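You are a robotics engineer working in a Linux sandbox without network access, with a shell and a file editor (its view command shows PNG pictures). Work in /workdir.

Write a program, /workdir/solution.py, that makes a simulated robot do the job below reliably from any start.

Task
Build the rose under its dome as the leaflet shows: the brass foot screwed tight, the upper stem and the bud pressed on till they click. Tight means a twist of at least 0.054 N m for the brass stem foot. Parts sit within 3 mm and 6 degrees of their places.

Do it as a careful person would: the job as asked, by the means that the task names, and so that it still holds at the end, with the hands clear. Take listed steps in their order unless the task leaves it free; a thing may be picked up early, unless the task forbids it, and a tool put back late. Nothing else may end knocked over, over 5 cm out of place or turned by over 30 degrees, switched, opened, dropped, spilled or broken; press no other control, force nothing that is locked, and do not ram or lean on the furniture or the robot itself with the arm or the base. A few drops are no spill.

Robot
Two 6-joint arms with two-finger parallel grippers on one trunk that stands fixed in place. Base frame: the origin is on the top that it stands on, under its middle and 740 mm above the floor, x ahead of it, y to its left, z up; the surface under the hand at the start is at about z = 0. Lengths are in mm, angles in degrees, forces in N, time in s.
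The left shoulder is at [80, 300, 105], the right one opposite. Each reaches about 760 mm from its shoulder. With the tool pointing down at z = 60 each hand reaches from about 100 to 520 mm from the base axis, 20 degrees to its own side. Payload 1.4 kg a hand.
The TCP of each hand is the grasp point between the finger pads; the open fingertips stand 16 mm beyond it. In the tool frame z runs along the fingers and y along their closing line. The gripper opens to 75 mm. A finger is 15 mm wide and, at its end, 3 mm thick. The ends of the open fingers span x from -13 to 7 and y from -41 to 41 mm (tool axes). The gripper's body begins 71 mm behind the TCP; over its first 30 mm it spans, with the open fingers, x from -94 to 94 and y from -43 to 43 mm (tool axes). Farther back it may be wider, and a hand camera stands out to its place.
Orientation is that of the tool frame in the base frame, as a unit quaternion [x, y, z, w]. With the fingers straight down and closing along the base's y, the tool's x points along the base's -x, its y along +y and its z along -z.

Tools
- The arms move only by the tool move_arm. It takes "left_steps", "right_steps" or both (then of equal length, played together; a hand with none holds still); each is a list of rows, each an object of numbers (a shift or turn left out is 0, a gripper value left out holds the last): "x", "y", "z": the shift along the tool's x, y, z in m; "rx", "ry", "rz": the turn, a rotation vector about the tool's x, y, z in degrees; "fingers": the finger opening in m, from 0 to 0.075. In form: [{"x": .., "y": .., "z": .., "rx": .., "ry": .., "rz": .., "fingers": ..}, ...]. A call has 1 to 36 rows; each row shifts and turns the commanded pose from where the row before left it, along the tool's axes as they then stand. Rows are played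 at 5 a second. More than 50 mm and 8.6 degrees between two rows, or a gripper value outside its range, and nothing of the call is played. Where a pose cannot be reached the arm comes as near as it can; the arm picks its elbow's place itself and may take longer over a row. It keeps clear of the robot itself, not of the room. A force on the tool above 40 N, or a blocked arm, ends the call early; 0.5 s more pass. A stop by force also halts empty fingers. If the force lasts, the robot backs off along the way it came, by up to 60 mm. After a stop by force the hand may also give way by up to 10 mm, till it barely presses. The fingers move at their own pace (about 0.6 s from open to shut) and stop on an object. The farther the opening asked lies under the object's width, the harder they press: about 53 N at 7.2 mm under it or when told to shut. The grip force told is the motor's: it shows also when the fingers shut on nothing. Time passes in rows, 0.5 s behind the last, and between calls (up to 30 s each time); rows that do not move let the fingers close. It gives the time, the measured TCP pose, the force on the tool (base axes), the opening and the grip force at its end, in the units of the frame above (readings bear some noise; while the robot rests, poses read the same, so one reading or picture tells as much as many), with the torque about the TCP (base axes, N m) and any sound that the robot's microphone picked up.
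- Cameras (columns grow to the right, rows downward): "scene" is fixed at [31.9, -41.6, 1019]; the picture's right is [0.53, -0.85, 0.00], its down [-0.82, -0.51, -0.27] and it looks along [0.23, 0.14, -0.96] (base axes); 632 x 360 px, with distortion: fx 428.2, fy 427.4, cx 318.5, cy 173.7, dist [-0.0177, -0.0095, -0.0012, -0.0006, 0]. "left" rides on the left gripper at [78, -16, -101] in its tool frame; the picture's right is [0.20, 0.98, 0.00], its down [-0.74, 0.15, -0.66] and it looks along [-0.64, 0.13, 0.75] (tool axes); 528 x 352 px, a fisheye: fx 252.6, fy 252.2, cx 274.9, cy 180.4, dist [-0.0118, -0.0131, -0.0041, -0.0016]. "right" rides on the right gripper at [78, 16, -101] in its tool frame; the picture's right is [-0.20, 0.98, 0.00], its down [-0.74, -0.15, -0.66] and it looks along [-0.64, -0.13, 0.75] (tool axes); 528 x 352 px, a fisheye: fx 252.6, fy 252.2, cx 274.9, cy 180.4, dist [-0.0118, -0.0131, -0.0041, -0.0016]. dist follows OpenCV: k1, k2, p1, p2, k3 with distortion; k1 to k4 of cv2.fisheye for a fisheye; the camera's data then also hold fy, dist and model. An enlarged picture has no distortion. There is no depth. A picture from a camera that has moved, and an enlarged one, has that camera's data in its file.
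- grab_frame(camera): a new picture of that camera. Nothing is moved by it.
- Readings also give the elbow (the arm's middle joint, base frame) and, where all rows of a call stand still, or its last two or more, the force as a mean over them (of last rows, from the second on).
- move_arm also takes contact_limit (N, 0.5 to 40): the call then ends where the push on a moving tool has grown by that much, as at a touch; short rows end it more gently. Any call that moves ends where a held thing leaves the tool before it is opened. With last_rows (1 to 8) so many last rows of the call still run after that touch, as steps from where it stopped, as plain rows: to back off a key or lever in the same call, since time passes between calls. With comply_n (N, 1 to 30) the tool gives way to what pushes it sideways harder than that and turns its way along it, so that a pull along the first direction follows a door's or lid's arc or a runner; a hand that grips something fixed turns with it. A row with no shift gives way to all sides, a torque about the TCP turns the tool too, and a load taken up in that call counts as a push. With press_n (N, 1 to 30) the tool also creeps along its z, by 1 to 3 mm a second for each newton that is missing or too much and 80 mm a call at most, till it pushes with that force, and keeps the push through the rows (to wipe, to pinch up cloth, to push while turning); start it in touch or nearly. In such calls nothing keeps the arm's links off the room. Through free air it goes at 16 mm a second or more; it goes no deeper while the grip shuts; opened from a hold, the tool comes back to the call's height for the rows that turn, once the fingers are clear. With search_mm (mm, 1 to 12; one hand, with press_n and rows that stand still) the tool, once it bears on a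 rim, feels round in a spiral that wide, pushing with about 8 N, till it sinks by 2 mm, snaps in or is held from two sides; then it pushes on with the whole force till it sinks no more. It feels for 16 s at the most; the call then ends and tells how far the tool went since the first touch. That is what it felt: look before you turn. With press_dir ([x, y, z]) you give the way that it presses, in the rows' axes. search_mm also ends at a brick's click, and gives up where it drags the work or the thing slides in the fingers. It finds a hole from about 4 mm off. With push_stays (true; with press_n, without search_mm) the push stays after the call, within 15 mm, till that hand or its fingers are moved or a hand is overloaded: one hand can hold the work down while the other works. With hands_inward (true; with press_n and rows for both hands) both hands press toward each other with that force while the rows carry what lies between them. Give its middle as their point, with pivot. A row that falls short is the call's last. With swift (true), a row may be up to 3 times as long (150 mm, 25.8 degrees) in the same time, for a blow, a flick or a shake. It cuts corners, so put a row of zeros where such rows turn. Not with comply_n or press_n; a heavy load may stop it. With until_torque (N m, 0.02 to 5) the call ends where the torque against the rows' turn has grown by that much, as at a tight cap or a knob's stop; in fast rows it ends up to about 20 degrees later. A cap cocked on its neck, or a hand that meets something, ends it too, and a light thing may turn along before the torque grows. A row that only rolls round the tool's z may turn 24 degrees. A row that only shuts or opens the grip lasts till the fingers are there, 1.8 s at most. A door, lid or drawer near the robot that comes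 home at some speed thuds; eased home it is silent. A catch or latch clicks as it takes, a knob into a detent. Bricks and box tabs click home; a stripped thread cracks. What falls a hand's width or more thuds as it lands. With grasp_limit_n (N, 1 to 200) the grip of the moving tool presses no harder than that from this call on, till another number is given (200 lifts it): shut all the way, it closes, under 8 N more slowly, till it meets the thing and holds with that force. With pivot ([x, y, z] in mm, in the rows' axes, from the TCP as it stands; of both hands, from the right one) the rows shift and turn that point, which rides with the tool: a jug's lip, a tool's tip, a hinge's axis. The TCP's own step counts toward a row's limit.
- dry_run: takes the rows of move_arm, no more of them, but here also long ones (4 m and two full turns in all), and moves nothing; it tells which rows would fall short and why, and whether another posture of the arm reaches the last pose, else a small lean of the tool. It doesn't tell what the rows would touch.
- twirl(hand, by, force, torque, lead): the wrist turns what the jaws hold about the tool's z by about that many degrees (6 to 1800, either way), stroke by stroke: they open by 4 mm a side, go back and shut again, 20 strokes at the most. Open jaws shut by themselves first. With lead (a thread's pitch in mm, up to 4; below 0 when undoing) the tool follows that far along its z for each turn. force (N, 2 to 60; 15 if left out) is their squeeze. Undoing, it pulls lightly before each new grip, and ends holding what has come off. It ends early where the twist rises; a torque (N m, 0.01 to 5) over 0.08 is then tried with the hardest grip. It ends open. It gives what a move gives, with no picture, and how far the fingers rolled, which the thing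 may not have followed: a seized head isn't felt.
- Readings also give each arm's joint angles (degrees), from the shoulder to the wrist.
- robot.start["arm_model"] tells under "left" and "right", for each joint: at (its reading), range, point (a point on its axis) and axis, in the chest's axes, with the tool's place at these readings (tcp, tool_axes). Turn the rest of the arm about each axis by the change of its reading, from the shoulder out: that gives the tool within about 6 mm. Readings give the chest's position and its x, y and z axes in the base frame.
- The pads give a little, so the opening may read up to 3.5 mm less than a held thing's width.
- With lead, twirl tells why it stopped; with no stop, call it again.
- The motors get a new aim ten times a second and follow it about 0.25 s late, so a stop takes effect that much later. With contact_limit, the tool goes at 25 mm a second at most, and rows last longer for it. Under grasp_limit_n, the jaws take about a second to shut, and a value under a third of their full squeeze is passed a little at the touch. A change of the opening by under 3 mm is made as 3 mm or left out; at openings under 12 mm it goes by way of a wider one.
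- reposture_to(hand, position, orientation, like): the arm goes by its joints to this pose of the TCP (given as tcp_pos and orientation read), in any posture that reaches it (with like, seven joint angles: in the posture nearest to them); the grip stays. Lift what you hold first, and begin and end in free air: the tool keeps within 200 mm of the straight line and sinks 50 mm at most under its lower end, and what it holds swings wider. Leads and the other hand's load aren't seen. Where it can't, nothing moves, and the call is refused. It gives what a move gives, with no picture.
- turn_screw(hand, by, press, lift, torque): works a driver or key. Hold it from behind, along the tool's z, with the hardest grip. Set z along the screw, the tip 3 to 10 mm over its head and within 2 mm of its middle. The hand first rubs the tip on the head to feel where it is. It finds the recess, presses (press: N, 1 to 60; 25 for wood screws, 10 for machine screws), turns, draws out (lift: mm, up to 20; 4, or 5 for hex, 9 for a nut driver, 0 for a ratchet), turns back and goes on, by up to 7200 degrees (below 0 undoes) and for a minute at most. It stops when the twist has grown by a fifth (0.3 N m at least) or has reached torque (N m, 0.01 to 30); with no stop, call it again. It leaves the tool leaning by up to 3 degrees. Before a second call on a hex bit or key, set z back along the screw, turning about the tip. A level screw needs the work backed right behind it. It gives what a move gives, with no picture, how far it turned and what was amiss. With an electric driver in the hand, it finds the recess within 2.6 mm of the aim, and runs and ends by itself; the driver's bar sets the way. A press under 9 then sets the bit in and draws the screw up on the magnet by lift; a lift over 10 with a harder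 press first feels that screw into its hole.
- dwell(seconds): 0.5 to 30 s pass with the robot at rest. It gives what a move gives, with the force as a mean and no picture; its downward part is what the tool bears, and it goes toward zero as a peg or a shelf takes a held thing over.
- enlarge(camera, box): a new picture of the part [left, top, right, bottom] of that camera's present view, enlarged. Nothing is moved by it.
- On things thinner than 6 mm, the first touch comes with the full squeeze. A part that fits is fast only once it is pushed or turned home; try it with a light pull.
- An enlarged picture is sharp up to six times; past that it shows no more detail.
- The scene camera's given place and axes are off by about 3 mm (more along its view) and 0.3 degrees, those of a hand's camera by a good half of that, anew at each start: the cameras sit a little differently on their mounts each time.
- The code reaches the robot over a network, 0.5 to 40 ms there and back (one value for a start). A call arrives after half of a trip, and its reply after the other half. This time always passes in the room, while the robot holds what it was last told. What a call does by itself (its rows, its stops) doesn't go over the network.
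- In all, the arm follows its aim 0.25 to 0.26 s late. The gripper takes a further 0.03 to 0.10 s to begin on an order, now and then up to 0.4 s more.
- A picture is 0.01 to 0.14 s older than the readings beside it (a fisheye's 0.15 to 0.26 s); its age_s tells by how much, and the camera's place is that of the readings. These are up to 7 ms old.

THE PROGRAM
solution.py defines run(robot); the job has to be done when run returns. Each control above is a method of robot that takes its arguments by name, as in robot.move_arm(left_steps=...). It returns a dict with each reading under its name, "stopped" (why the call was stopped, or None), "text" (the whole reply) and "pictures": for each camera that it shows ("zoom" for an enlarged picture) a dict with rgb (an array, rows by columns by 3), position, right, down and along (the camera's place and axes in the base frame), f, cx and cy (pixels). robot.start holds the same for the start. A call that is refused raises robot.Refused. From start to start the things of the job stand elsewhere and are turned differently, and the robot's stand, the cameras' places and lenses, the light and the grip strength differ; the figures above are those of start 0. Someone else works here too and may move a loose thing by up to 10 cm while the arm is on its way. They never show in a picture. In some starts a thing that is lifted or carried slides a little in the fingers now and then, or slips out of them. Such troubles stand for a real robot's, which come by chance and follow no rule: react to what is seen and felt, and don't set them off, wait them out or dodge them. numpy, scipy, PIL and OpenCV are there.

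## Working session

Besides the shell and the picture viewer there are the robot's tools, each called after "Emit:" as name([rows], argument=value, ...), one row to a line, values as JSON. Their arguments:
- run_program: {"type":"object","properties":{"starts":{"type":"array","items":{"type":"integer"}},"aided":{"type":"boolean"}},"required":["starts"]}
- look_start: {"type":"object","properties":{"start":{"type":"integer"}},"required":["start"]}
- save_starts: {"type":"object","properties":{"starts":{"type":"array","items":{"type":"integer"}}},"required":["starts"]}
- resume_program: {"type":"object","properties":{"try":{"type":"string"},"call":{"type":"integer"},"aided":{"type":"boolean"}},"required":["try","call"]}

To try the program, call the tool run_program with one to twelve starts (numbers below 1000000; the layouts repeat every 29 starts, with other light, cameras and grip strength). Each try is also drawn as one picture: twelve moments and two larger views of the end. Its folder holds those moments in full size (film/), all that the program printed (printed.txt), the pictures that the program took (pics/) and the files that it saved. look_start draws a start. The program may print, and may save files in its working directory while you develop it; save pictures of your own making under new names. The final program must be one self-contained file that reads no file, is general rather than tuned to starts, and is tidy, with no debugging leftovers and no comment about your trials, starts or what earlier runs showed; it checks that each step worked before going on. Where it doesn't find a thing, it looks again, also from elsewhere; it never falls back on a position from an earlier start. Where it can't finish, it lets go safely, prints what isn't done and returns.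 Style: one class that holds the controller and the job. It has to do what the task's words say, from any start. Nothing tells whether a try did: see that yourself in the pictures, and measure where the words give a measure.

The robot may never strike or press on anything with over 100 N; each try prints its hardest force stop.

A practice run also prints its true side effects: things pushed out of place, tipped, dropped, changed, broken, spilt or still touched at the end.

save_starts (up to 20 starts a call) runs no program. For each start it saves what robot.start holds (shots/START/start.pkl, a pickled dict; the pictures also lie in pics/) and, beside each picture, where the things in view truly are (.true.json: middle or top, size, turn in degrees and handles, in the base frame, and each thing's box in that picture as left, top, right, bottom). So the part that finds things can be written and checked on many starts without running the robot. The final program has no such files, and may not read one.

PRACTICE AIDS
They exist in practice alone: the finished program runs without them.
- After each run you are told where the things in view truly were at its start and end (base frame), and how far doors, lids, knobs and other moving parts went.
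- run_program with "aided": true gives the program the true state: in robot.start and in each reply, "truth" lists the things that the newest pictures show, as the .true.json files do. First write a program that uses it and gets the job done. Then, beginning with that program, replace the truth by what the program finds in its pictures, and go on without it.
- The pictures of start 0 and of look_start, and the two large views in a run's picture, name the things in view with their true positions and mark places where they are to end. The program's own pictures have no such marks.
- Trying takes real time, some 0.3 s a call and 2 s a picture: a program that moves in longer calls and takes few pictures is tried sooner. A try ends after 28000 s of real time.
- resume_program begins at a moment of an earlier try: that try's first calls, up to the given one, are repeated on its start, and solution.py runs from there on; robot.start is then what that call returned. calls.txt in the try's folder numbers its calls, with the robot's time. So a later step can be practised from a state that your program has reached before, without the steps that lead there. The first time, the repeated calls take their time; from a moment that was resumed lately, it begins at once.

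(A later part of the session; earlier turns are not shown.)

```bash
cd /workdir; cat src/c_vision.py
```

```text
def contour(profile, eye, step):
    """Edges of a solid of revolution that show from the eye: points, tangents, normals, is-silhouette."""
    profile = np.asarray(profile, float)
    d = np.diff(profile, axis=0)
    normal = unit(np.c_[d[:, 1], -d[:, 0]])
    distance, heading, rows = np.hypot(eye[0], eye[1]) + 1e-9, np.arctan2(eye[1], eye[0]), []
    for i, ((r, h), (nr, nz)) in enumerate(zip(profile, normal)):
        grazing = (r - nz * (eye[2] - h) / nr) / distance if abs(nr) > 1e-6 else 2
        if abs(grazing) < 1:
            n = max(1, round(norm(d[i]) / step))
            side = profile[i] + np.outer((np.arange(n) + 0.5) / n, d[i])
            for a in (np.arccos(grazing), -np.arccos(grazing)):
                rows.append(np.c_[side, np.tile([a, -nz, nr, 0, nr, nz, 1], (n, 1))])
        if i and r > 0:
            n = max(8, int(2 * np.pi * r / step))
            a = (np.arange(n) + 0.5) * 2 * np.pi / n
            before, after = [m[0] * (distance * np.cos(a) - r) + m[1] * (eye[2] - h) > 0 for m in normal[i - 1:i + 1]]
            rim = (before != after) & (d[i - 1, 0] * d[i, 1] > d[i - 1, 1] * d[i, 0])
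            crease = before & after & (normal[i - 1] @ normal[i] < 0.9)
            mean = unit(normal[i - 1] + normal[i])
            rows.append(np.c_[np.tile([r, h], (n, 1)), a, np.tile([0, 0, 1, *mean], (n, 1)), rim][rim | crease])
    r, h, a, tr, tz, ta, nr, nz, rim = np.concatenate(rows).T
    c, s = np.cos(a + heading), np.sin(a + heading)
    points = np.c_[r * c, r * s, h]
    seen = ~hidden(profile, points, eye)
    tangents, normals = np.c_[tr * c - ta * s, tr * s + ta * c, tz], np.c_[nr * c, nr * s, nz]
    return points[seen], tangents[seen], normals[seen], rim[seen] > 0


def strung(corners, step):
    """Edges along a polygon, in the same form."""
    corners = np.asarray(corners, float)
    ends = np.r_[0, np.cumsum(norm(np.diff(corners, axis=0)))]
    count = 1 + int(ends[-1] / step)
    at = (np.arange(count) + 0.5) * ends[-1] / count
    k = np.searchsorted(ends, at) - 1
    tangents = unit(corners[k + 1] - corners[k])
    return corners[k] + (at - ends[k])[:, None] * tangents, tangents, np.cross(tangents, UP), np.ones(count, bool)


def hidden(profile, points, eye):
    """Which points the solid of revolution hides from the eye."""
    profile = np.asarray(profile, float)
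    span = max(np.ptp(profile[:, 1]), 2 * profile[:, 0].max())
    along = points[:, None] + unit(eye - points)[:, None] * (span * np.linspace(0.08, 1, 40) ** 2)[:, None]
    r, h = np.hypot(along[..., 0], along[..., 1]), along[..., 2]
    inside = np.zeros(r.shape, bool)
    for (r0, h0), (r1, h1) in zip(profile, profile[1:]):
        if h0 != h1:
            t = (h - h0) / (h1 - h0)
            inside ^= (t >= 0) & (t < 1) & (r < r0 + t * (r1 - r0) - 0.05 * np.sign(h1 - h0))
    return inside.any(1)


def project(view, points):
    """Pixels of points of the base frame, in a pinhole or a fisheye picture."""
    X = (points - view.pose[:3, 3]) @ view.pose[:3, :3]
    if view.dist is None:
        scale = 1 / np.maximum(X[..., 2], 1)
    else:
        r = np.hypot(X[..., 0], X[..., 1]) + 1e-9
        a = np.arctan2(r, X[..., 2])
        scale = a * np.polyval([*view.dist[::-1], 1], np.minimum(a, 1.4) ** 2) / r
    return view.centre + view.f * X[..., :2] * scale[..., None]


def sample(image, pixels, outside=0):
    pixels = np.clip(pixels, -9999, 9999).astype(np.float32)
    return cv2.remap(image, pixels[..., 0], pixels[..., 1], cv2.INTER_LINEAR, borderValue=outside)


def visible(view, pixels):
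    return sample(view.free, pixels[None])[0] > 0.99 if len(pixels) else np.zeros(0, bool)


def cover(view, points, rim=2):
    """Marks what the hull of the points hides in the picture."""
    ahead = (points - view.pose[:3, 3]) @ view.pose[:3, 2] > 5
    if ahead.sum() > 2:
        hull = cv2.convexHull(np.clip(project(view, points[ahead]), -9999, 9999).astype(np.int32))
        cv2.fillConvexPoly(view.free, hull, 0)
        cv2.polylines(view.free, [hull], True, 0, 2 * rim + 1)


def mask_fingers(view, tool, opening, within=np.inf):
    for finger in apply(tool, finger_points(opening)):
        for k in range(len(finger) - 1):
            if norm(finger[k] - view.pose[:3, 3]).min() < within:
                cover(view, finger[k:k + 2].reshape(-1, 3), 2 + int(view.f / 120))


def mask_part(view, name, T):
    for radius, bottom, top in PARTS[name].hull:
        cover(view, apply(T, np.r_[ring(radius + 1, bottom, 16), ring(radius + 1, top, 16)]))


def outline(view, shape, T, spacing):
    """The edges of a shape at pose T: points, their pixels, outward directions there, is-silhouette."""
    eye = apply(inverse(T), view.pose[:3, 3])
    step = spacing * norm(eye - [0, 0, shape.middle]) / view.f
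    edges = [strung(corners, step) for corners in shape.wires]
    if shape.profile is not None:
        round_edges = contour(shape.profile, eye, step)
        edges.append([a[round_edges[0][:, 2] <= shape.regular] for a in round_edges])
    points, tangents, normals, rim = map(np.concatenate, zip(*edges))
    points, tangents, normals = apply(T, points), tangents @ T[:3, :3].T, normals @ T[:3, :3].T
    pixels = project(view, points)
    across = unit(project(view, points + 0.05 * tangents) - pixels)[:, ::-1] * [1, -1]
    across *= np.where(((project(view, points + 0.05 * normals) - pixels) * across).sum(1) < 0, -1, 1)[:, None]
    return points, pixels, across, rim


def edge_maps(image, free, blur=1.5):
    """How clearly each pixel lies on an edge, for eight directions."""
    gx, gy = cv2.Sobel(image, cv2.CV_32F, 1, 0) / 8, cv2.Sobel(image, cv2.CV_32F, 0, 1) / 8
    xx, xy, yy = [(a * b).sum(2) for a, b in ((gx, gx), (gx, gy), (gy, gy))]
    maps = []
    for a in np.arange(8) * np.pi / 8:
        c, s = np.cos(a), np.sin(a)
        share = (c * c * xx + 2 * c * s * xy + s * s * yy) / (xx + yy + 0.01)
        maps.append(cv2.GaussianBlur((share ** 4).astype(np.float32), (0, 0), blur))
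    maps = np.array(maps)
    return (maps - maps.mean()) * (free > 0.99)


def edge_votes(maps, pixels, across, reach):
    """Mean edge strength under an outline for every second shift within reach."""
    direction = np.round(np.arctan2(across[:, 1], across[:, 0]) * 8 / np.pi).astype(int) % 8
    votes = np.zeros((reach + 1, reach + 1), np.float32)
    for (u, v), k in zip(np.round(pixels).astype(int) - reach, direction):
        i, j = max(0, (1 - v) // 2), max(0, (1 - u) // 2)
        if i <= reach and j <= reach:
            patch = maps[k, v + 2 * i:v + 2 * reach + 1:2, u + 2 * j:u + 2 * reach + 1:2]
            votes[i:i + patch.shape[0], j:j + patch.shape[1]] += patch
    return votes / max(len(pixels), 1)


def search(view, shape, guesses, reach, keep):
    """Shifts each guessed pose across the picture; gives the poses that lie best on edges."""
    if view.edges is None:
        view.edges = edge_maps(view.image, view.free)
    found = []
    for T in guesses:
        depth = (apply(T, [0, 0, shape.middle]) - view.pose[:3, 3]) @ view.pose[:3, 2]
        span = int(np.clip(reach * view.f / depth, 2, 160))
        _, pixels, across, _ = outline(view, shape, T, 5)
        votes = edge_votes(view.edges, pixels, across, span)
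        v, u = np.nonzero(votes == cv2.dilate(votes, np.ones((5, 5))))
        for k in np.argsort(-votes[v, u])[:keep]:
            by = np.array([2 * u[k] - span, 2 * v[k] - span]) * depth / view.f
            found.append((votes[v[k], u[k]], shifted(T, view.pose[:3, :2] @ by)))
    return [T for _, T in sorted(found, key=lambda item: -item[0])[:keep]]


def edges_near(image, pixels, across, reach):
    """Offsets and strengths of the edges met on a short line across each outline point."""
    steps = np.arange(-reach - 1, reach + 1.01, 0.5)
    lines = pixels[:, None] + steps[:, None] * across[:, None]
    aside = (across[:, ::-1] * [-1, 1])[:, None]
    values = sum(sample(image, lines + k * aside) for k in (-1.5, 0, 1.5)) / 3
    slope = norm(values[:, 2:] - values[:, :-2])
    a, b, c = slope[:, :-2], slope[:, 1:-1], slope[:, 2:]
    offsets = steps[2:-2] + np.clip(0.25 * (a - c) / np.minimum(a - 2 * b + c, -1e-9), -0.5, 0.5)
    return offsets, np.where((b >= a) & (b > c), b * b / (b * b + 0.25 ** 2), 0)


def refine(views, shape, T, prior, spread, widths=(5, 3, 2, 1.2, 0.8, 0.8)):
    """Pulls the outline onto the edges of the pictures, held by a prior pose and its covariance.

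    Gives the pose, the share of the outline that found an edge, and the share that is in view."""
    centre, firmness = np.array([0, 0, shape.middle]), inverse(spread)
    for width in widths:
        middle, parts = apply(T, centre), []
        for view in views:
            points, pixels, across, _ = outline(view, shape, T, 3)
            seen = visible(view, pixels)
            if seen.sum() >= 12:
                points, pixels, across = points[seen], pixels[seen], across[seen]
                slope = np.stack([((project(view, points + 0.01 * e) - pixels) * across).sum(1) / 0.01
                                  for e in np.eye(3)], 1)
                parts.append((np.c_[slope, np.radians(np.cross(points - middle, slope))],
                              *edges_near(view.image, pixels, across, int(2.5 * width + 2))))
        if not parts:
            return SimpleNamespace(pose=T, quality=0, shown=0)
        J, offsets, strengths = map(np.concatenate, zip(*parts))
        pull = firmness @ np.r_[apply(prior, centre) - middle, rotvec(prior[:3, :3] @ T[:3, :3].T)]
        x = np.zeros(6)
        for _ in range(5):
            match = strengths * np.exp(-0.5 * ((offsets - (J @ x)[:, None]) / width) ** 2)
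            total = match.sum(1)
            weight = total / (total + 0.15) * np.minimum(total, 1) / (1.5 * max(width, 1)) ** 2
            H = J.T @ (J * weight[:, None]) + firmness
            x = np.linalg.solve(H, J.T @ (weight * (match * offsets).sum(1) / (total + 1e-9)) + pull)
        R = rotation(x[3:]) @ T[:3, :3]
        T = pose(R, middle + x[:3] - R @ centre)
    return SimpleNamespace(pose=T, quality=match.max(1).mean(), shown=seen.mean())


def covariance(across, along, tilt, spin=1., R=np.eye(3)):
    """Spread of a pose: shifts across and along the z of the frame R, turns off and about it."""
    A = np.kron(np.eye(2), R) * [across, across, along, tilt, tilt, spin]
    return A @ A.T


def locate(view, shape, guesses, spread, reach, prior=None, keep=3):
    """The best fit of a shape within reach of the guessed poses."""
    fits = [refine([view], shape, T, T if prior is None else prior, spread)
            for T in search(view, shape, guesses, reach, keep)]
    return max(fits, key=lambda fit: fit.quality)


def colours(image, free=1.):
    """How surely each pixel is green, red and brass."""
    level = np.log(image ** 2 + 6)
    a, b = level[..., 1] - level[..., 0], level[..., 1] - level[..., 2]

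    def above(value, softness):
        return np.clip(0.5 + value / softness, 0, 1)

    return np.array([above(a + 0.02, 0.1) * above(a + b - 0.48, 0.3), above(-a - 0.75, 0.3) * above(0.35 - b, 0.2),
                     above(-a - 0.06, 0.1) * above(b + 0.6 * a - 0.48, 0.2)]) * (free > 0.99)


def silhouette(view, shape, T):
    """The colours that a part at pose T would show, in a picture a quarter the size."""
    drawn, points = np.zeros(view.free[2::4, 2::4].shape, np.uint8), apply(T, shape.patches)
    pixels = np.clip(4 * project(view, points) - 8, -99999, 99999).astype(np.int32)
    for k in np.argsort(-norm(points.mean(1) - view.pose[:3, 3])):
        cv2.fillConvexPoly(drawn, cv2.convexHull(pixels[k]), shape.paints[k], shift=4)
    return drawn


def read_colours(view, known):
    """Notes the picture's colours, a quarter the size; -1 where it is masked or shows one of the known parts."""
    sure = colours(view.image[2::4, 2::4])
    view.paints = np.where(view.free[2::4, 2::4] > 0.99, (sure.argmax(0) + 1) * (sure.max(0) > 0.5), -1)
    for name, T in known.items():
        if name in LOOSE:
            drawn = cv2.dilate(silhouette(view, PARTS[name], T), np.ones((7, 7)))
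            view.paints[(drawn > 0) & (drawn == view.paints)] = -1


def likeness(views, shape, T):
    """How well a part's silhouette matches the colours in and round it, and the shift that would centre it."""
    scores, A, b = [], 0.02 * np.eye(3), np.zeros(3)
    for view in views:
        ray = apply(T, [0, 0, shape.middle]) - view.pose[:3, 3]
        scale = max(ray @ view.pose[:3, 2], 20) / view.f * 4
        drawn = silhouette(view, shape, T)
        near = cv2.dilate(drawn, np.ones((1 + 2 * int(8 / scale),) * 2)) > 0
        mine, seen = drawn * (view.paints >= 0), view.paints * (near & (view.paints > 0))
        counts = np.bincount((4 * mine + seen).ravel(), minlength=16).reshape(4, 4)
        same, either = np.diag(counts)[1:], (counts.sum(0) + counts.sum(1) - np.diag(counts))[1:]
        scores.append((same / (either + 12)) @ either ** 0.7 / ((either ** 0.7).sum() + 1e-9))
        if mine.any() and seen.any():
            shift = view.pose[:3, 1::-1] @ (np.argwhere(seen).mean(0) - np.argwhere(mine).mean(0)) * scale
            across = np.eye(3) - np.outer(unit(ray), unit(ray))
            A, b = A + across, b + across @ shift
    return np.mean(scores), np.linalg.solve(A, b)


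def centred(views, shape, T):
    """Draws a silhouette onto the colours near it; gives the likeness and the pose."""
    for _ in range(3):
        T = shifted(T, likeness(views, shape, T)[1])
    return likeness(views, shape, T)[0], T


def nestled(views, shape, T, reach=1.):
    """Shifts and turns a silhouette step by step as long as its likeness grows."""
    best, centre = likeness(views, shape, T)[0], pose(None, [0, 0, shape.middle])
    for size in reach * np.array([1, 1, 0.5, 0.5, 0.25, 0.25]):
        for step in np.r_[np.eye(6), -np.eye(6)] * [3, 3, 3, 12, 12, 12] * size:
            moved = shifted(T @ centre @ pose(rotation(step[3:])) @ inverse(centre), step[:3])
            score = likeness(views, shape, moved)[0]
            if score > best + 0.002:
                best, T = score, moved
    return best, T


def judged(views, name, fit):
    """A fit with its likeness and a score of both edges and colours."""
    fit.name, fit.likeness = name, likeness(views, PARTS[name], fit.pose)[0]
    fit.score = fit.likeness + 0.7 * fit.quality
    return fit


def fit_part(view, name, T, spread, reach):
    """The best fit of a part near the pose T, or None if the picture doesn't show it there."""
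    shape = PARTS[name]
    if name not in LOOSE:
        fit = locate(view, shape, [T], spread, reach, T)
        return fit if fit.quality > 0.4 else None
    guesses = search(view, shape, [T], reach, 2) + [centred([view], shape, T)[1]]
    fits = [judged([view], name, refine([view], shape, guess, T, spread)) for guess in guesses]
    if max(fit.quality for fit in fits) < 0.45:
        guess = nestled([view], shape, guesses[-1], 0.6)[1]
        fits.append(judged([view], name, refine([view], shape, guess, guess, spread)))
    fit = max(fits, key=lambda fit: fit.score)
    return fit if fit.quality > 0.5 or (fit.likeness > 0.6 and fit.quality > 0.25) else None


def identify(views, names, place):
    """The fit of whichever of these parts lies at a place, in whatever pose."""
    rough = [(*centred(views, PARTS[name], T), name) for name in names for T in rest_poses(name, place)]
    rough.sort(key=lambda item: -item[0])
    level = [item for item in rough[3:] if item[2] == rough[0][2] and tilt_of(item[1]) < 1]
    fits = []
    for _, T, name in rough[:3] + level[:1]:
        shape = PARTS[name]
        for guess in (T, nestled(views, shape, T)[1], *search(views[0], shape, [T], 5, 1)):
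            fit = refine(views, shape, guess, guess, covariance(3, 3, 4, 5), (8, 5, 3, 2, 1.5, 1.2))
            fits.append(judged(views, name, fit))
    return max(fits, key=lambda fit: fit.score + 0.04 * (tilt_of(fit.pose) < 8))


def map_points(height):
    x, y = np.meshgrid(np.arange(*AREA[0], CELL), np.arange(*AREA[1], CELL))
    return np.dstack([x, y, np.full(x.shape, height)])


def top_view(view, height):
    """The picture as a map of the level plane at that height (rows along y, columns along x), and its free part."""
    pixels = project(view, map_points(height))
    return sample(view.image, pixels), cv2.erode(sample(view.free, pixels), np.ones((3, 3)))


def fused(views, height, paint):
    """The mean of the maps that paint makes of the pictures' top views; near and steep views count most."""
    total, seen = 0, 0.01
    for view in views:
        image, free = top_view(view, height)
        ray = view.pose[:3, 3] - map_points(height)
        weight = (free > 0.99) * (300 * np.maximum(ray[..., 2], 0) / norm(ray) ** 2) ** 2
        total, seen = total + paint(image, free) * weight, seen + weight
    return (total / seen).astype(np.float32)


def map_peaks(score, count, gap):
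    """Places (x, y) and heights of the highest peaks of a map, at least gap apart."""
    score, places = score.astype(np.float32), []
    for _ in range(count):
        v, u = np.unravel_index(score.argmax(), score.shape)
        places.append((np.array([AREA[0][0] + CELL * u, AREA[1][0] + CELL * v]), score[v, u]))
        cv2.circle(score, (int(u), int(v)), int(gap / CELL), -1e9, -1)
    return places


def outline_votes(maps, corners):
    """Mean edge strength under a flat polygon, for each cell of the map as its origin."""
    points, tangents = strung(corners, 7)[:2]
    steps = np.round(points[:, :2] / CELL).astype(int)
    pad, (rows, columns) = abs(steps).max(), maps.shape[1:]
    padded = np.pad(maps, ((0, 0), (pad, pad), (pad, pad)))
    return sum(padded[round(a / 22.5) % 8, v:v + rows, u:u + columns]
               for (u, v), a in zip(steps + pad, heading_of(tangents) + 90)) / len(steps)


def best_placing(maps, corners, yaws, allowed=1):
    """The level pose at which a polygon lies best on the edges of a map, and how well."""
    found = [(*map_peaks(outline_votes(maps, corners @ turn(2, yaw).T) * allowed, 1, 0)[0], yaw) for yaw in yaws]
    place, strength, yaw = max(found, key=lambda item: item[1])
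    return pose(turn(2, yaw), [*place, 0]), strength
```

```bash
cd /workdir; cat src/d_motion.py
```

```text
class RoseBuilder:
    """Controller and job. A step that goes wrong raises RuntimeError and is tried again."""

    def __init__(self, robot):
        self.robot = robot
        self.readings = {key: value for key, value in robot.start.items() if key != 'pictures'}
        self.read = {hand: self.joint_readings(hand) for hand in HANDS}
        self.aim = {hand: None for hand in HANDS}
        self.commanded = {hand: None for hand in HANDS}
        self.drag = {hand: np.c_[FRICTION, 0.15 * np.eye(6)[1], -0.07 * np.eye(6)[1], np.zeros(6)] for hand in HANDS}
        self.doubt = {hand: np.tile(np.diag([0.25, 0.04, 0.04, 0.1]) ** 2, (6, 1, 1)) for hand in HANDS}
        self.biased = {hand: np.zeros(6) for hand in HANDS}
        self.first = dict(self.read)
        self.errors = {hand: USUAL_ERRORS for hand in HANDS}
        self.base = {hand: self.base_pose(hand, USUAL_ERRORS) for hand in HANDS}
        self.mount = {hand: self.picture_mount(hand, robot.start['pictures'][hand]) for hand in HANDS}
        self.lens = {hand: self.picture_view(robot.start['pictures'][hand], np.eye(4)) for hand in HANDS}
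        self.resting = {hand: True for hand in HANDS}
        self.held = {hand: None for hand in HANDS}
        self.things = {}
        self.built = []
        self.parked = set()
        self.sightings = []
        self.glances = []
        self.false_places = []
        self.misfit = 0
        self.clicks = 0
        self.board = self.leaflet = None
        self.ceiling = ABOVE_DOME
        self.random = np.random.default_rng(0)

    # ---- Readings ----

    def call(self, tool, **arguments):
        try:
            reply = getattr(self.robot, tool)(**arguments)
        except self.robot.Refused as refusal:
            raise RuntimeError('%s was refused: %s' % (tool, refusal))
        self.clicks += len(re.findall('heard.*(snap|click)', reply['text']))
        self.readings.update({key: value for key, value in reply.items() if key != 'pictures'})
        if 'left_tcp_pos' in reply:
            self.read = {hand: self.joint_readings(hand) for hand in HANDS}
        return reply

    def joint_readings(self, hand):
        """Joint angles that agree best with the rounded angles and the rounded tool pose."""
        q = np.delete(np.array(self.readings[hand + '_joint angles'], float), 2)
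        T, J = forward(hand, q), jacobian(hand, q)
        R = Rotation.from_quat(self.readings[hand + '_orientation']).as_matrix()
        miss = np.r_[self.readings[hand + '_tcp_pos'] - T[:3, 3], rotvec(R @ T[:3, :3].T)]
        weight = np.array([0.4, 0.4, 0.4, 0.6, 0.6, 0.6])
        return q + np.linalg.lstsq(np.r_[J * weight[:, None], np.eye(6)], np.r_[miss * weight, np.zeros(6)], None)[0]

    def opening(self, hand):
        return self.readings[hand + '_grip_width']

    def links(self, hand):
        """Joint angles behind the gears' backlash."""
        lag = 0 if self.aim[hand] is None else self.aim[hand] - self.read[hand]
        return self.read[hand] - BACKLASH * np.clip(2 * lag / FRICTION, -1, 1)

    @staticmethod
    def deviation(hand, q, errors):
        """How far the true joint angles lie from the read ones: offsets, and bending under the arm's weight."""
        bend = weight_torques(hand, q) * errors[12:15]
        return errors[:6] + bend @ np.eye(6)[1:4]

    def base_pose(self, hand, errors):
        """Where the arm truly stands, counted from where the fingertips were read at the start."""
        q, lean = self.first[hand], pose(rotation([*errors[18:], 0]))
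        tips = (lean @ forward(hand, q + self.deviation(hand, q, errors)))[:3, 3]
        return shifted(lean, forward(hand, q)[:3, 3] + errors[15:18] - tips)

    def joints(self, hand):
        q = self.links(hand)
        return q + self.deviation(hand, q, self.errors[hand])

    def as_read(self, hand, q):
        errors = self.errors[hand]
        return q - self.deviation(hand, q - errors[:6], errors)

    def tool(self, hand, q=None):
        """The true pose of the tool, now or at true joint angles."""
        return self.base[hand] @ forward(hand, self.joints(hand) if q is None else q)

    def solve(self, hand, poses):
        return solve_joints(hand, inverse(self.base[hand]) @ poses)

    # ---- Obstacles ----

    def floor_height(self, points):
        if self.board is None:
            return np.full(np.shape(points)[:-1], BOARD_TOP)
        return np.where(box_distance(np.asarray(points) * [1, 1, 0], self.board, BOARD_HALF) <= 0, BOARD_TOP, 0.)

    def thing_distances(self, points, names):
        gaps = [cylinder_distance(points, self.things[name], *cylinder)
                for name in names if name in self.things for cylinder in PARTS[name].hull]
        return np.min(gaps + [np.full(points.shape[:-1], 999.)], 0)

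    def distances(self, points, ignore=()):
        """How far the points are from the room, the things, and the layer where things may lie unseen."""
        x, y, z = np.moveaxis(points, -1, 0)
        gaps = [z, np.hypot(x, y) - np.where(z < 110, 52, 35), y + 570, 660 - y, np.where(z < 70, 595, 640) - x,
                self.thing_distances(points, set(self.things) - set(ignore))]
        gaps += [np.maximum(np.hypot(*np.moveaxis(points - arm_base(hand), -1, 0)[:2]) - 75, z - 12) for hand in HANDS]
        if self.board is not None:
            gaps += [box_distance(points, self.board, BOARD_HALF), box_distance(points, self.leaflet, LEAFLET_HALF)]
        if self.ceiling:
            gaps.append(box_distance(points, pose(None, [450, 0, 0]), [300, 600, self.ceiling]))
        return np.min(gaps, 0)

    def spheres(self, hand, q, opening, load):
        """Spheres round the arm and round its load, and how many of them belong to the hand."""
        centres, radii, in_hand = arm_spheres(hand, q, opening)
        centres = apply(self.base[hand], centres)
        if load:
            skin = apply(load.pose, hull_points(load.name))
            centres = np.concatenate([apply(self.tool(hand, q), skin), centres], -2)
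            radii, in_hand = np.r_[np.zeros(len(skin)), radii], in_hand + len(skin)
        return centres, radii, in_hand

    def clearance(self, hand, q, opening=None, ignore=(), load=True, both=True, guided=False):
        """The least gap round the arm for each row of joint angles. Fingertips guided by sight need less."""
        opening = self.opening(hand) if opening is None else opening
        centres, radii, in_hand = self.spheres(hand, q, opening, self.held[hand] if load is True else load)
        away = norm(centres[:, :-3] - self.tool(hand, q)[:, None, :3, 3])
        gaps = self.distances(centres[:, :-3], ignore) - radii[:-3] - np.clip(away / 25 - 4, 0, 8)
        if guided:
            gaps *= np.interp(away, [25, 60, 140], [10, 3, 1.5])
        own = np.minimum(cylinder_distance(centres[:, :in_hand], pose(None, arm_base(hand)), 60, -105, 45),
                         norm(centres[:, :in_hand, None] - centres[:, None, -5:-1]).min(-1) - 50) - radii[:in_hand]
        least = np.minimum(gaps.min(1), own.min(1))
        if both:
            other = OTHER[hand]
            theirs, their_radii, _ = self.spheres(other, self.joints(other), self.opening(other), self.held[other])
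            a, b = [(r > 0) | (np.arange(len(r)) % 5 == 0) for r in (radii, their_radii)]
            least = np.minimum(least, sphere_gap(centres[:, a], radii[a], theirs[b], their_radii[b]) - 25)
        return least

    def joint_margin(self, hand, q):
        """Degrees left to the nearest joint limit or singular posture, for true joint angles."""
        read = q - self.errors[hand][:6]
        heading = turn(2, SIDE[hand] * read[..., 0])[..., 0]
        outreach = ((chain(hand, read)[1][3] - arm_base(hand)) * heading).sum(-1)
        margin = np.minimum(np.minimum(read - LOWER, UPPER - read).min(-1), (outreach - 65) / 4)
        return np.nan_to_num(margin, nan=-99)

    def room(self, hand, poses, margin=3.5, **options):
        """Joint angles and clearance for tool poses; the clearance is -99 out of reach."""
        q = self.solve(hand, poses)
        gap = np.full(len(q), -99.)
        within = np.flatnonzero(self.joint_margin(hand, q) > margin)
        for start in range(0, len(within), 400):
            some = within[start:start + 400]
            gap[some] = self.clearance(hand, q[some], **options)
        return q, gap

    def route(self, hand, goal, margin=16):
        """Corners of a short, free way in joint space, or None."""
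        ends = np.array([self.joints(hand), goal])
        end_gaps, slack = self.clearance(hand, ends), min(3, self.joint_margin(hand, ends).min() - 2)

        def free(q):
            needed = (end_gaps - 1 + 0.15 * norm((q[:, None] - ends) * LEVERS)).min(1)
            return (self.clearance(hand, q) > np.minimum(needed, margin)) & (self.joint_margin(hand, q) > slack)

        if free(subdivide(ends, 1.5)).all():
            return ends
        lifts = np.array([[0, -a, b, 0, 0, 0] for a, b in ((5, 0), (12, 0), (12, -8), (24, 0), (24, 12), (35, 8))])
        bases = ends[0] + np.linspace(0, 1, 4)[:, None] * (ends[1] - ends[0])
        nodes = np.r_[ends, (bases[:, None] + lifts).reshape(-1, 6)]
        for scatter in (8, 16, 28):
            extra = bases[self.random.integers(4, size=50)] + lifts[self.random.integers(6, size=50)]
            nodes = np.r_[nodes, extra + self.random.normal(0, scatter, (50, 6))]
            nodes = np.r_[ends, nodes[2:][free(nodes[2:])]]
            cost, checked = norm((nodes[:, None] - nodes) * LEVERS) + 15, set()
            for _ in range(150):
                length, before = dijkstra(cost, indices=1, return_predecessors=True)
                if length[0] > 1e5:
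                    break
                way = [0]
                while way[-1] != 1:
                    way.append(before[way[-1]])
                for a, b in zip(way, way[1:]):
                    if (a, b) not in checked and not free(subdivide(nodes[[a, b]], 1.5)).all():
                        cost[a, b] = cost[b, a] = 1e6
                        break
                    checked.add((a, b))
                else:
                    return nodes[way]
        return None

    # ---- Motion ----

    def anchor(self, hand):
        """Rows are relative; this makes the commanded pose a known one: the one that is read."""
        q = np.clip(self.read[hand], LOWER + 0.5, UPPER - 0.5)
        T = forward(hand, q)
        position, orientation = T[:3, 3].round(1), Rotation.from_matrix(T[:3, :3]).as_quat().round(3)
        with suppress(RuntimeError):
            self.call('reposture_to', hand=hand, position=position.tolist(), orientation=orientation.tolist(),
                      like=np.insert(q, 2, 0).tolist())
        self.commanded[hand] = pose(Rotation.from_quat(orientation).as_matrix(), position)
        self.aim[hand], self.biased[hand], self.resting[hand] = q, np.zeros(6), False

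    def row_to(self, hand, T):
        """The next row. The robot rounds its rows, so each makes up for the rounding of those before."""
        step = inverse(self.commanded[hand]) @ T
        shift, turning = step[:3, 3].round(1), rotvec(step[:3, :3]).round(2)
        self.commanded[hand] = self.commanded[hand] @ pose(rotation(turning), shift)
        return dict(zip(('x', 'y', 'z', 'rx', 'ry', 'rz'), np.r_[shift / 1000, turning].tolist()))

    def play(self, hand, aims, opening=None, **options):
        """Sends commanded joint angles, a row for each."""
        rows = []
        for last, aim in zip([self.aim[hand], *aims], aims):
            count = 1 + int(max(norm((aim - last) * LEVERS) / 45, abs(aim - last)[3:].max() / 7))
            while True:
                T = forward(hand, np.linspace(last, aim, count + 1))
                D = inverse(T[:-1]) @ T[1:]
                if norm(D[:, :3, 3]).max() < 48 and norm(rotvec(D[:, :3, :3])).max() < 8.4:
                    break
                count += 1
            rows += [self.row_to(hand, goal) for goal in T[1:]]
        if opening is not None:
            rows[0]['fingers'] = float(np.clip(opening, 0, 75)) / 1000
        self.aim[hand], self.resting[hand] = np.array(aims[-1]), False
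        for start in range(0, len(rows), 36):
            reply = self.call('move_arm', **{hand + '_steps': rows[start:start + 36]}, **options)
            if reply['stopped'] or 'out of reach' in reply['text']:
                self.note('STOP', hand, reply['stopped'], self.read[hand], 'aim', self.aim[hand], level=0)  # dev
                if 'left the tool' in reply['text']:
                    self.held[hand] = None
                self.anchor(hand)
                raise RuntimeError('the %s arm was stopped: %s' % (hand, reply['stopped'] or 'out of reach'))

    def bias(self, hand, q, push=0.):
        """The lead that carries the load's weight and makes it push down."""
        if not self.held[hand]:
            return yielding(hand, q, -push * UP, np.array([0., 0., 16.]))
        load = self.held[hand]
        shape = PARTS[load.name]
        return (yielding(hand, q, shape.weight * UP, apply(load.pose, [0, 0, shape.middle]))
                + yielding(hand, q, -push * UP, load.pose[:3, 3]))

    def lead(self, hand, path, push=0.):
        """Commands for a path of true joint angles, each ahead by what friction holds back.

        The lead is built up gently before and eased afterwards, so that no joint is shaken loose or creeps on.
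        Also gives the last direction of each joint, and the last bias."""
        last = self.links(hand)
        lag, directions, aims = self.aim[hand] - last - self.biased[hand], np.zeros(6), []
        for true in path:
            q, bias = self.as_read(hand, true), self.bias(hand, true, push)
            moving = abs(q - last) > 0.04
            directions = np.where(moving, np.sign(q - last), directions)
            terms = lag_terms(hand, q, directions) * self.drag[hand]
            needed = np.where(moving, terms.sum(1), lag)
            if not aims:
                aims += [self.aim[hand] + k * (needed - lag + bias - self.biased[hand]) for k in (0.4, 0.8)]
            lag, last = needed, np.where(moving, q, last)
            aims.append(last + lag + bias)
        aims += [aims[-1] - k * terms[:, :2].sum(1) for k in (0, 0, 0, 0.2, 0.4)]
        return list(np.clip(aims, LOWER + 0.5, UPPER - 0.5)), directions, bias

    def follow(self, hand, path, opening=None, learn=True, push=0.):
        """Moves through true joint angles, a row for each; in free air it learns how far the joints stay behind."""
        aims, directions, self.biased[hand] = self.lead(hand, path, push)
        self.play(hand, aims, opening)
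        self.resting[hand] = True
        if learn:
            terms = lag_terms(hand, self.links(hand), directions) * abs(directions)[:, None]
            lag = aims[-3] - self.links(hand) - self.biased[hand]
            surprise = np.clip(lag - (terms * self.drag[hand]).sum(1), -0.6, 0.6)
            P = self.doubt[hand] + np.diag([0.02, 0.002, 0.002, 0.01]) ** 2
            spread = np.einsum('jab,jb->ja', P, terms)
            gain = spread / ((spread * terms).sum(1) + (0.2 if len(path) < 6 else 0.35) ** 2)[:, None]
            self.drag[hand] = self.drag[hand] + gain * surprise[:, None]
            self.doubt[hand] = P - gain[:, :, None] * spread[:, None]

    def travel(self, hand, goals):
        """Goes round all obstacles to the first of these joint angles to which there is a free way.

        Near dome and plinth it goes in short legs, and the other hand checks on them before each."""
        corners = next((way for way in (self.route(hand, q) for q in goals) if way is not None), None)
        if corners is None:
            raise RuntimeError('no free way for the %s arm' % hand)
        for a, b in zip(corners, corners[1:]):
            legs = np.linspace(a, b, 2 + int(self.passes_near(hand, a, b) * norm((b - a) * LEVERS) / 120))
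            for start, end in zip(legs, legs[1:]):
                if self.passes_near(hand, start, end):
                    self.watch(OTHER[hand])
                way = end - start
                count = 3 + int(max(norm(way * LEVERS) / (16 if self.held[hand] else 24), abs(way).max() / 4.4))
                self.follow(hand, start + way * eased(count)[:, None])

    def passes_near(self, hand, a, b):
        """Whether dome or plinth, if someone has shifted them, could stand in the way between two postures."""
        centres, radii, _ = self.spheres(hand, subdivide(np.array([a, b]), 4), self.opening(hand), self.held[hand])
        names = ['plinth', 'dome', *self.built]
        top = max([apply(self.things[n], [0, 0, 2 * PARTS[n].middle])[2] for n in names if n in self.things] + [0])
        low = centres[..., 2] - radii < top + 8
        return bool((low & (self.thing_distances(centres, names) - radii < 105)).any())

    def go_to(self, hand, T):
        self.travel(hand, [self.solve(hand, T)])

    def line(self, hand, goal, stride):
        """True joint angles that take the tool straight to a pose."""
        T = self.tool(hand)
        length = max(norm(goal[:3, 3] - T[:3, 3]), 2 * norm(rotvec(goal[:3, :3] @ T[:3, :3].T)))
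        count = 1 + int(length / stride)
        path = self.solve(hand, between(T, goal, np.arange(1, count + 1) / count))
        if self.joint_margin(hand, path).min() < -1:
            raise RuntimeError('out of reach for the %s arm' % hand)
        return path

    def slide(self, hand, goal, stride=8, **options):
        self.follow(hand, self.line(hand, goal, stride), **options)

    def trim(self, hand, goal, point, weights):
        """The weighted miss of a point of the tool, and the joint angles that mend it best.

        A joint either rests or slips a fair step, and each that slips brings its own scatter."""
        subsets = (np.arange(1, 64)[:, None] >> np.arange(6)) & 1
        q, T = self.joints(hand), self.tool(hand)
        miss = np.r_[apply(goal, point) - apply(T, point), rotvec(goal[:3, :3] @ T[:3, :3].T)] * weights
        J = jacobian(hand, q)
        J[:3] += np.radians(np.cross(J[3:].T, T[:3, :3] @ point)).T
        J *= np.array(weights)[:, None]
        steps = np.linalg.pinv(J * subsets[:, None]) @ miss * subsets
        steps = np.sign(steps) * np.maximum(abs(steps), 0.12) * subsets
        cost = norm(steps @ J.T - miss) ** 2 + 0.06 * subsets @ (SCATTER * norm(J.T)) ** 2
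        cost += 99 * (self.joint_margin(hand, q + steps) < 1)
        return norm(miss), q + steps[cost.argmin()]

    def settle(self, hand, goal, point=(0, 0, 16), weights=(2, 2, 0.7, 0.7, 0.7, 0.15), tries=8, learn=True):
        """Trims the pose till the weighted miss is under one."""
        for _ in range(tries):
            miss, q = self.trim(hand, goal, point, weights)
            if miss < 1:
                return True
            self.follow(hand, np.linspace(self.joints(hand), q, 3)[1:], learn=learn)
        return False

    def relax(self, hand):
        """Takes the strain out of the joints, so that the hand stays put when it lets go."""
        self.biased[hand] = self.bias(hand, self.joints(hand))
        lag = np.clip(self.aim[hand] - self.links(hand) - self.biased[hand], -0.4 * FRICTION, 0.4 * FRICTION)
        self.play(hand, list(np.linspace(self.aim[hand], self.links(hand) + self.biased[hand] + lag, 5)[1:]))

    def grip(self, hand, opening, force=200):
        """Moves the fingers only; gives their opening."""
        self.play(hand, [self.aim[hand]] * 3, opening, grasp_limit_n=force)
        return self.opening(hand)
```

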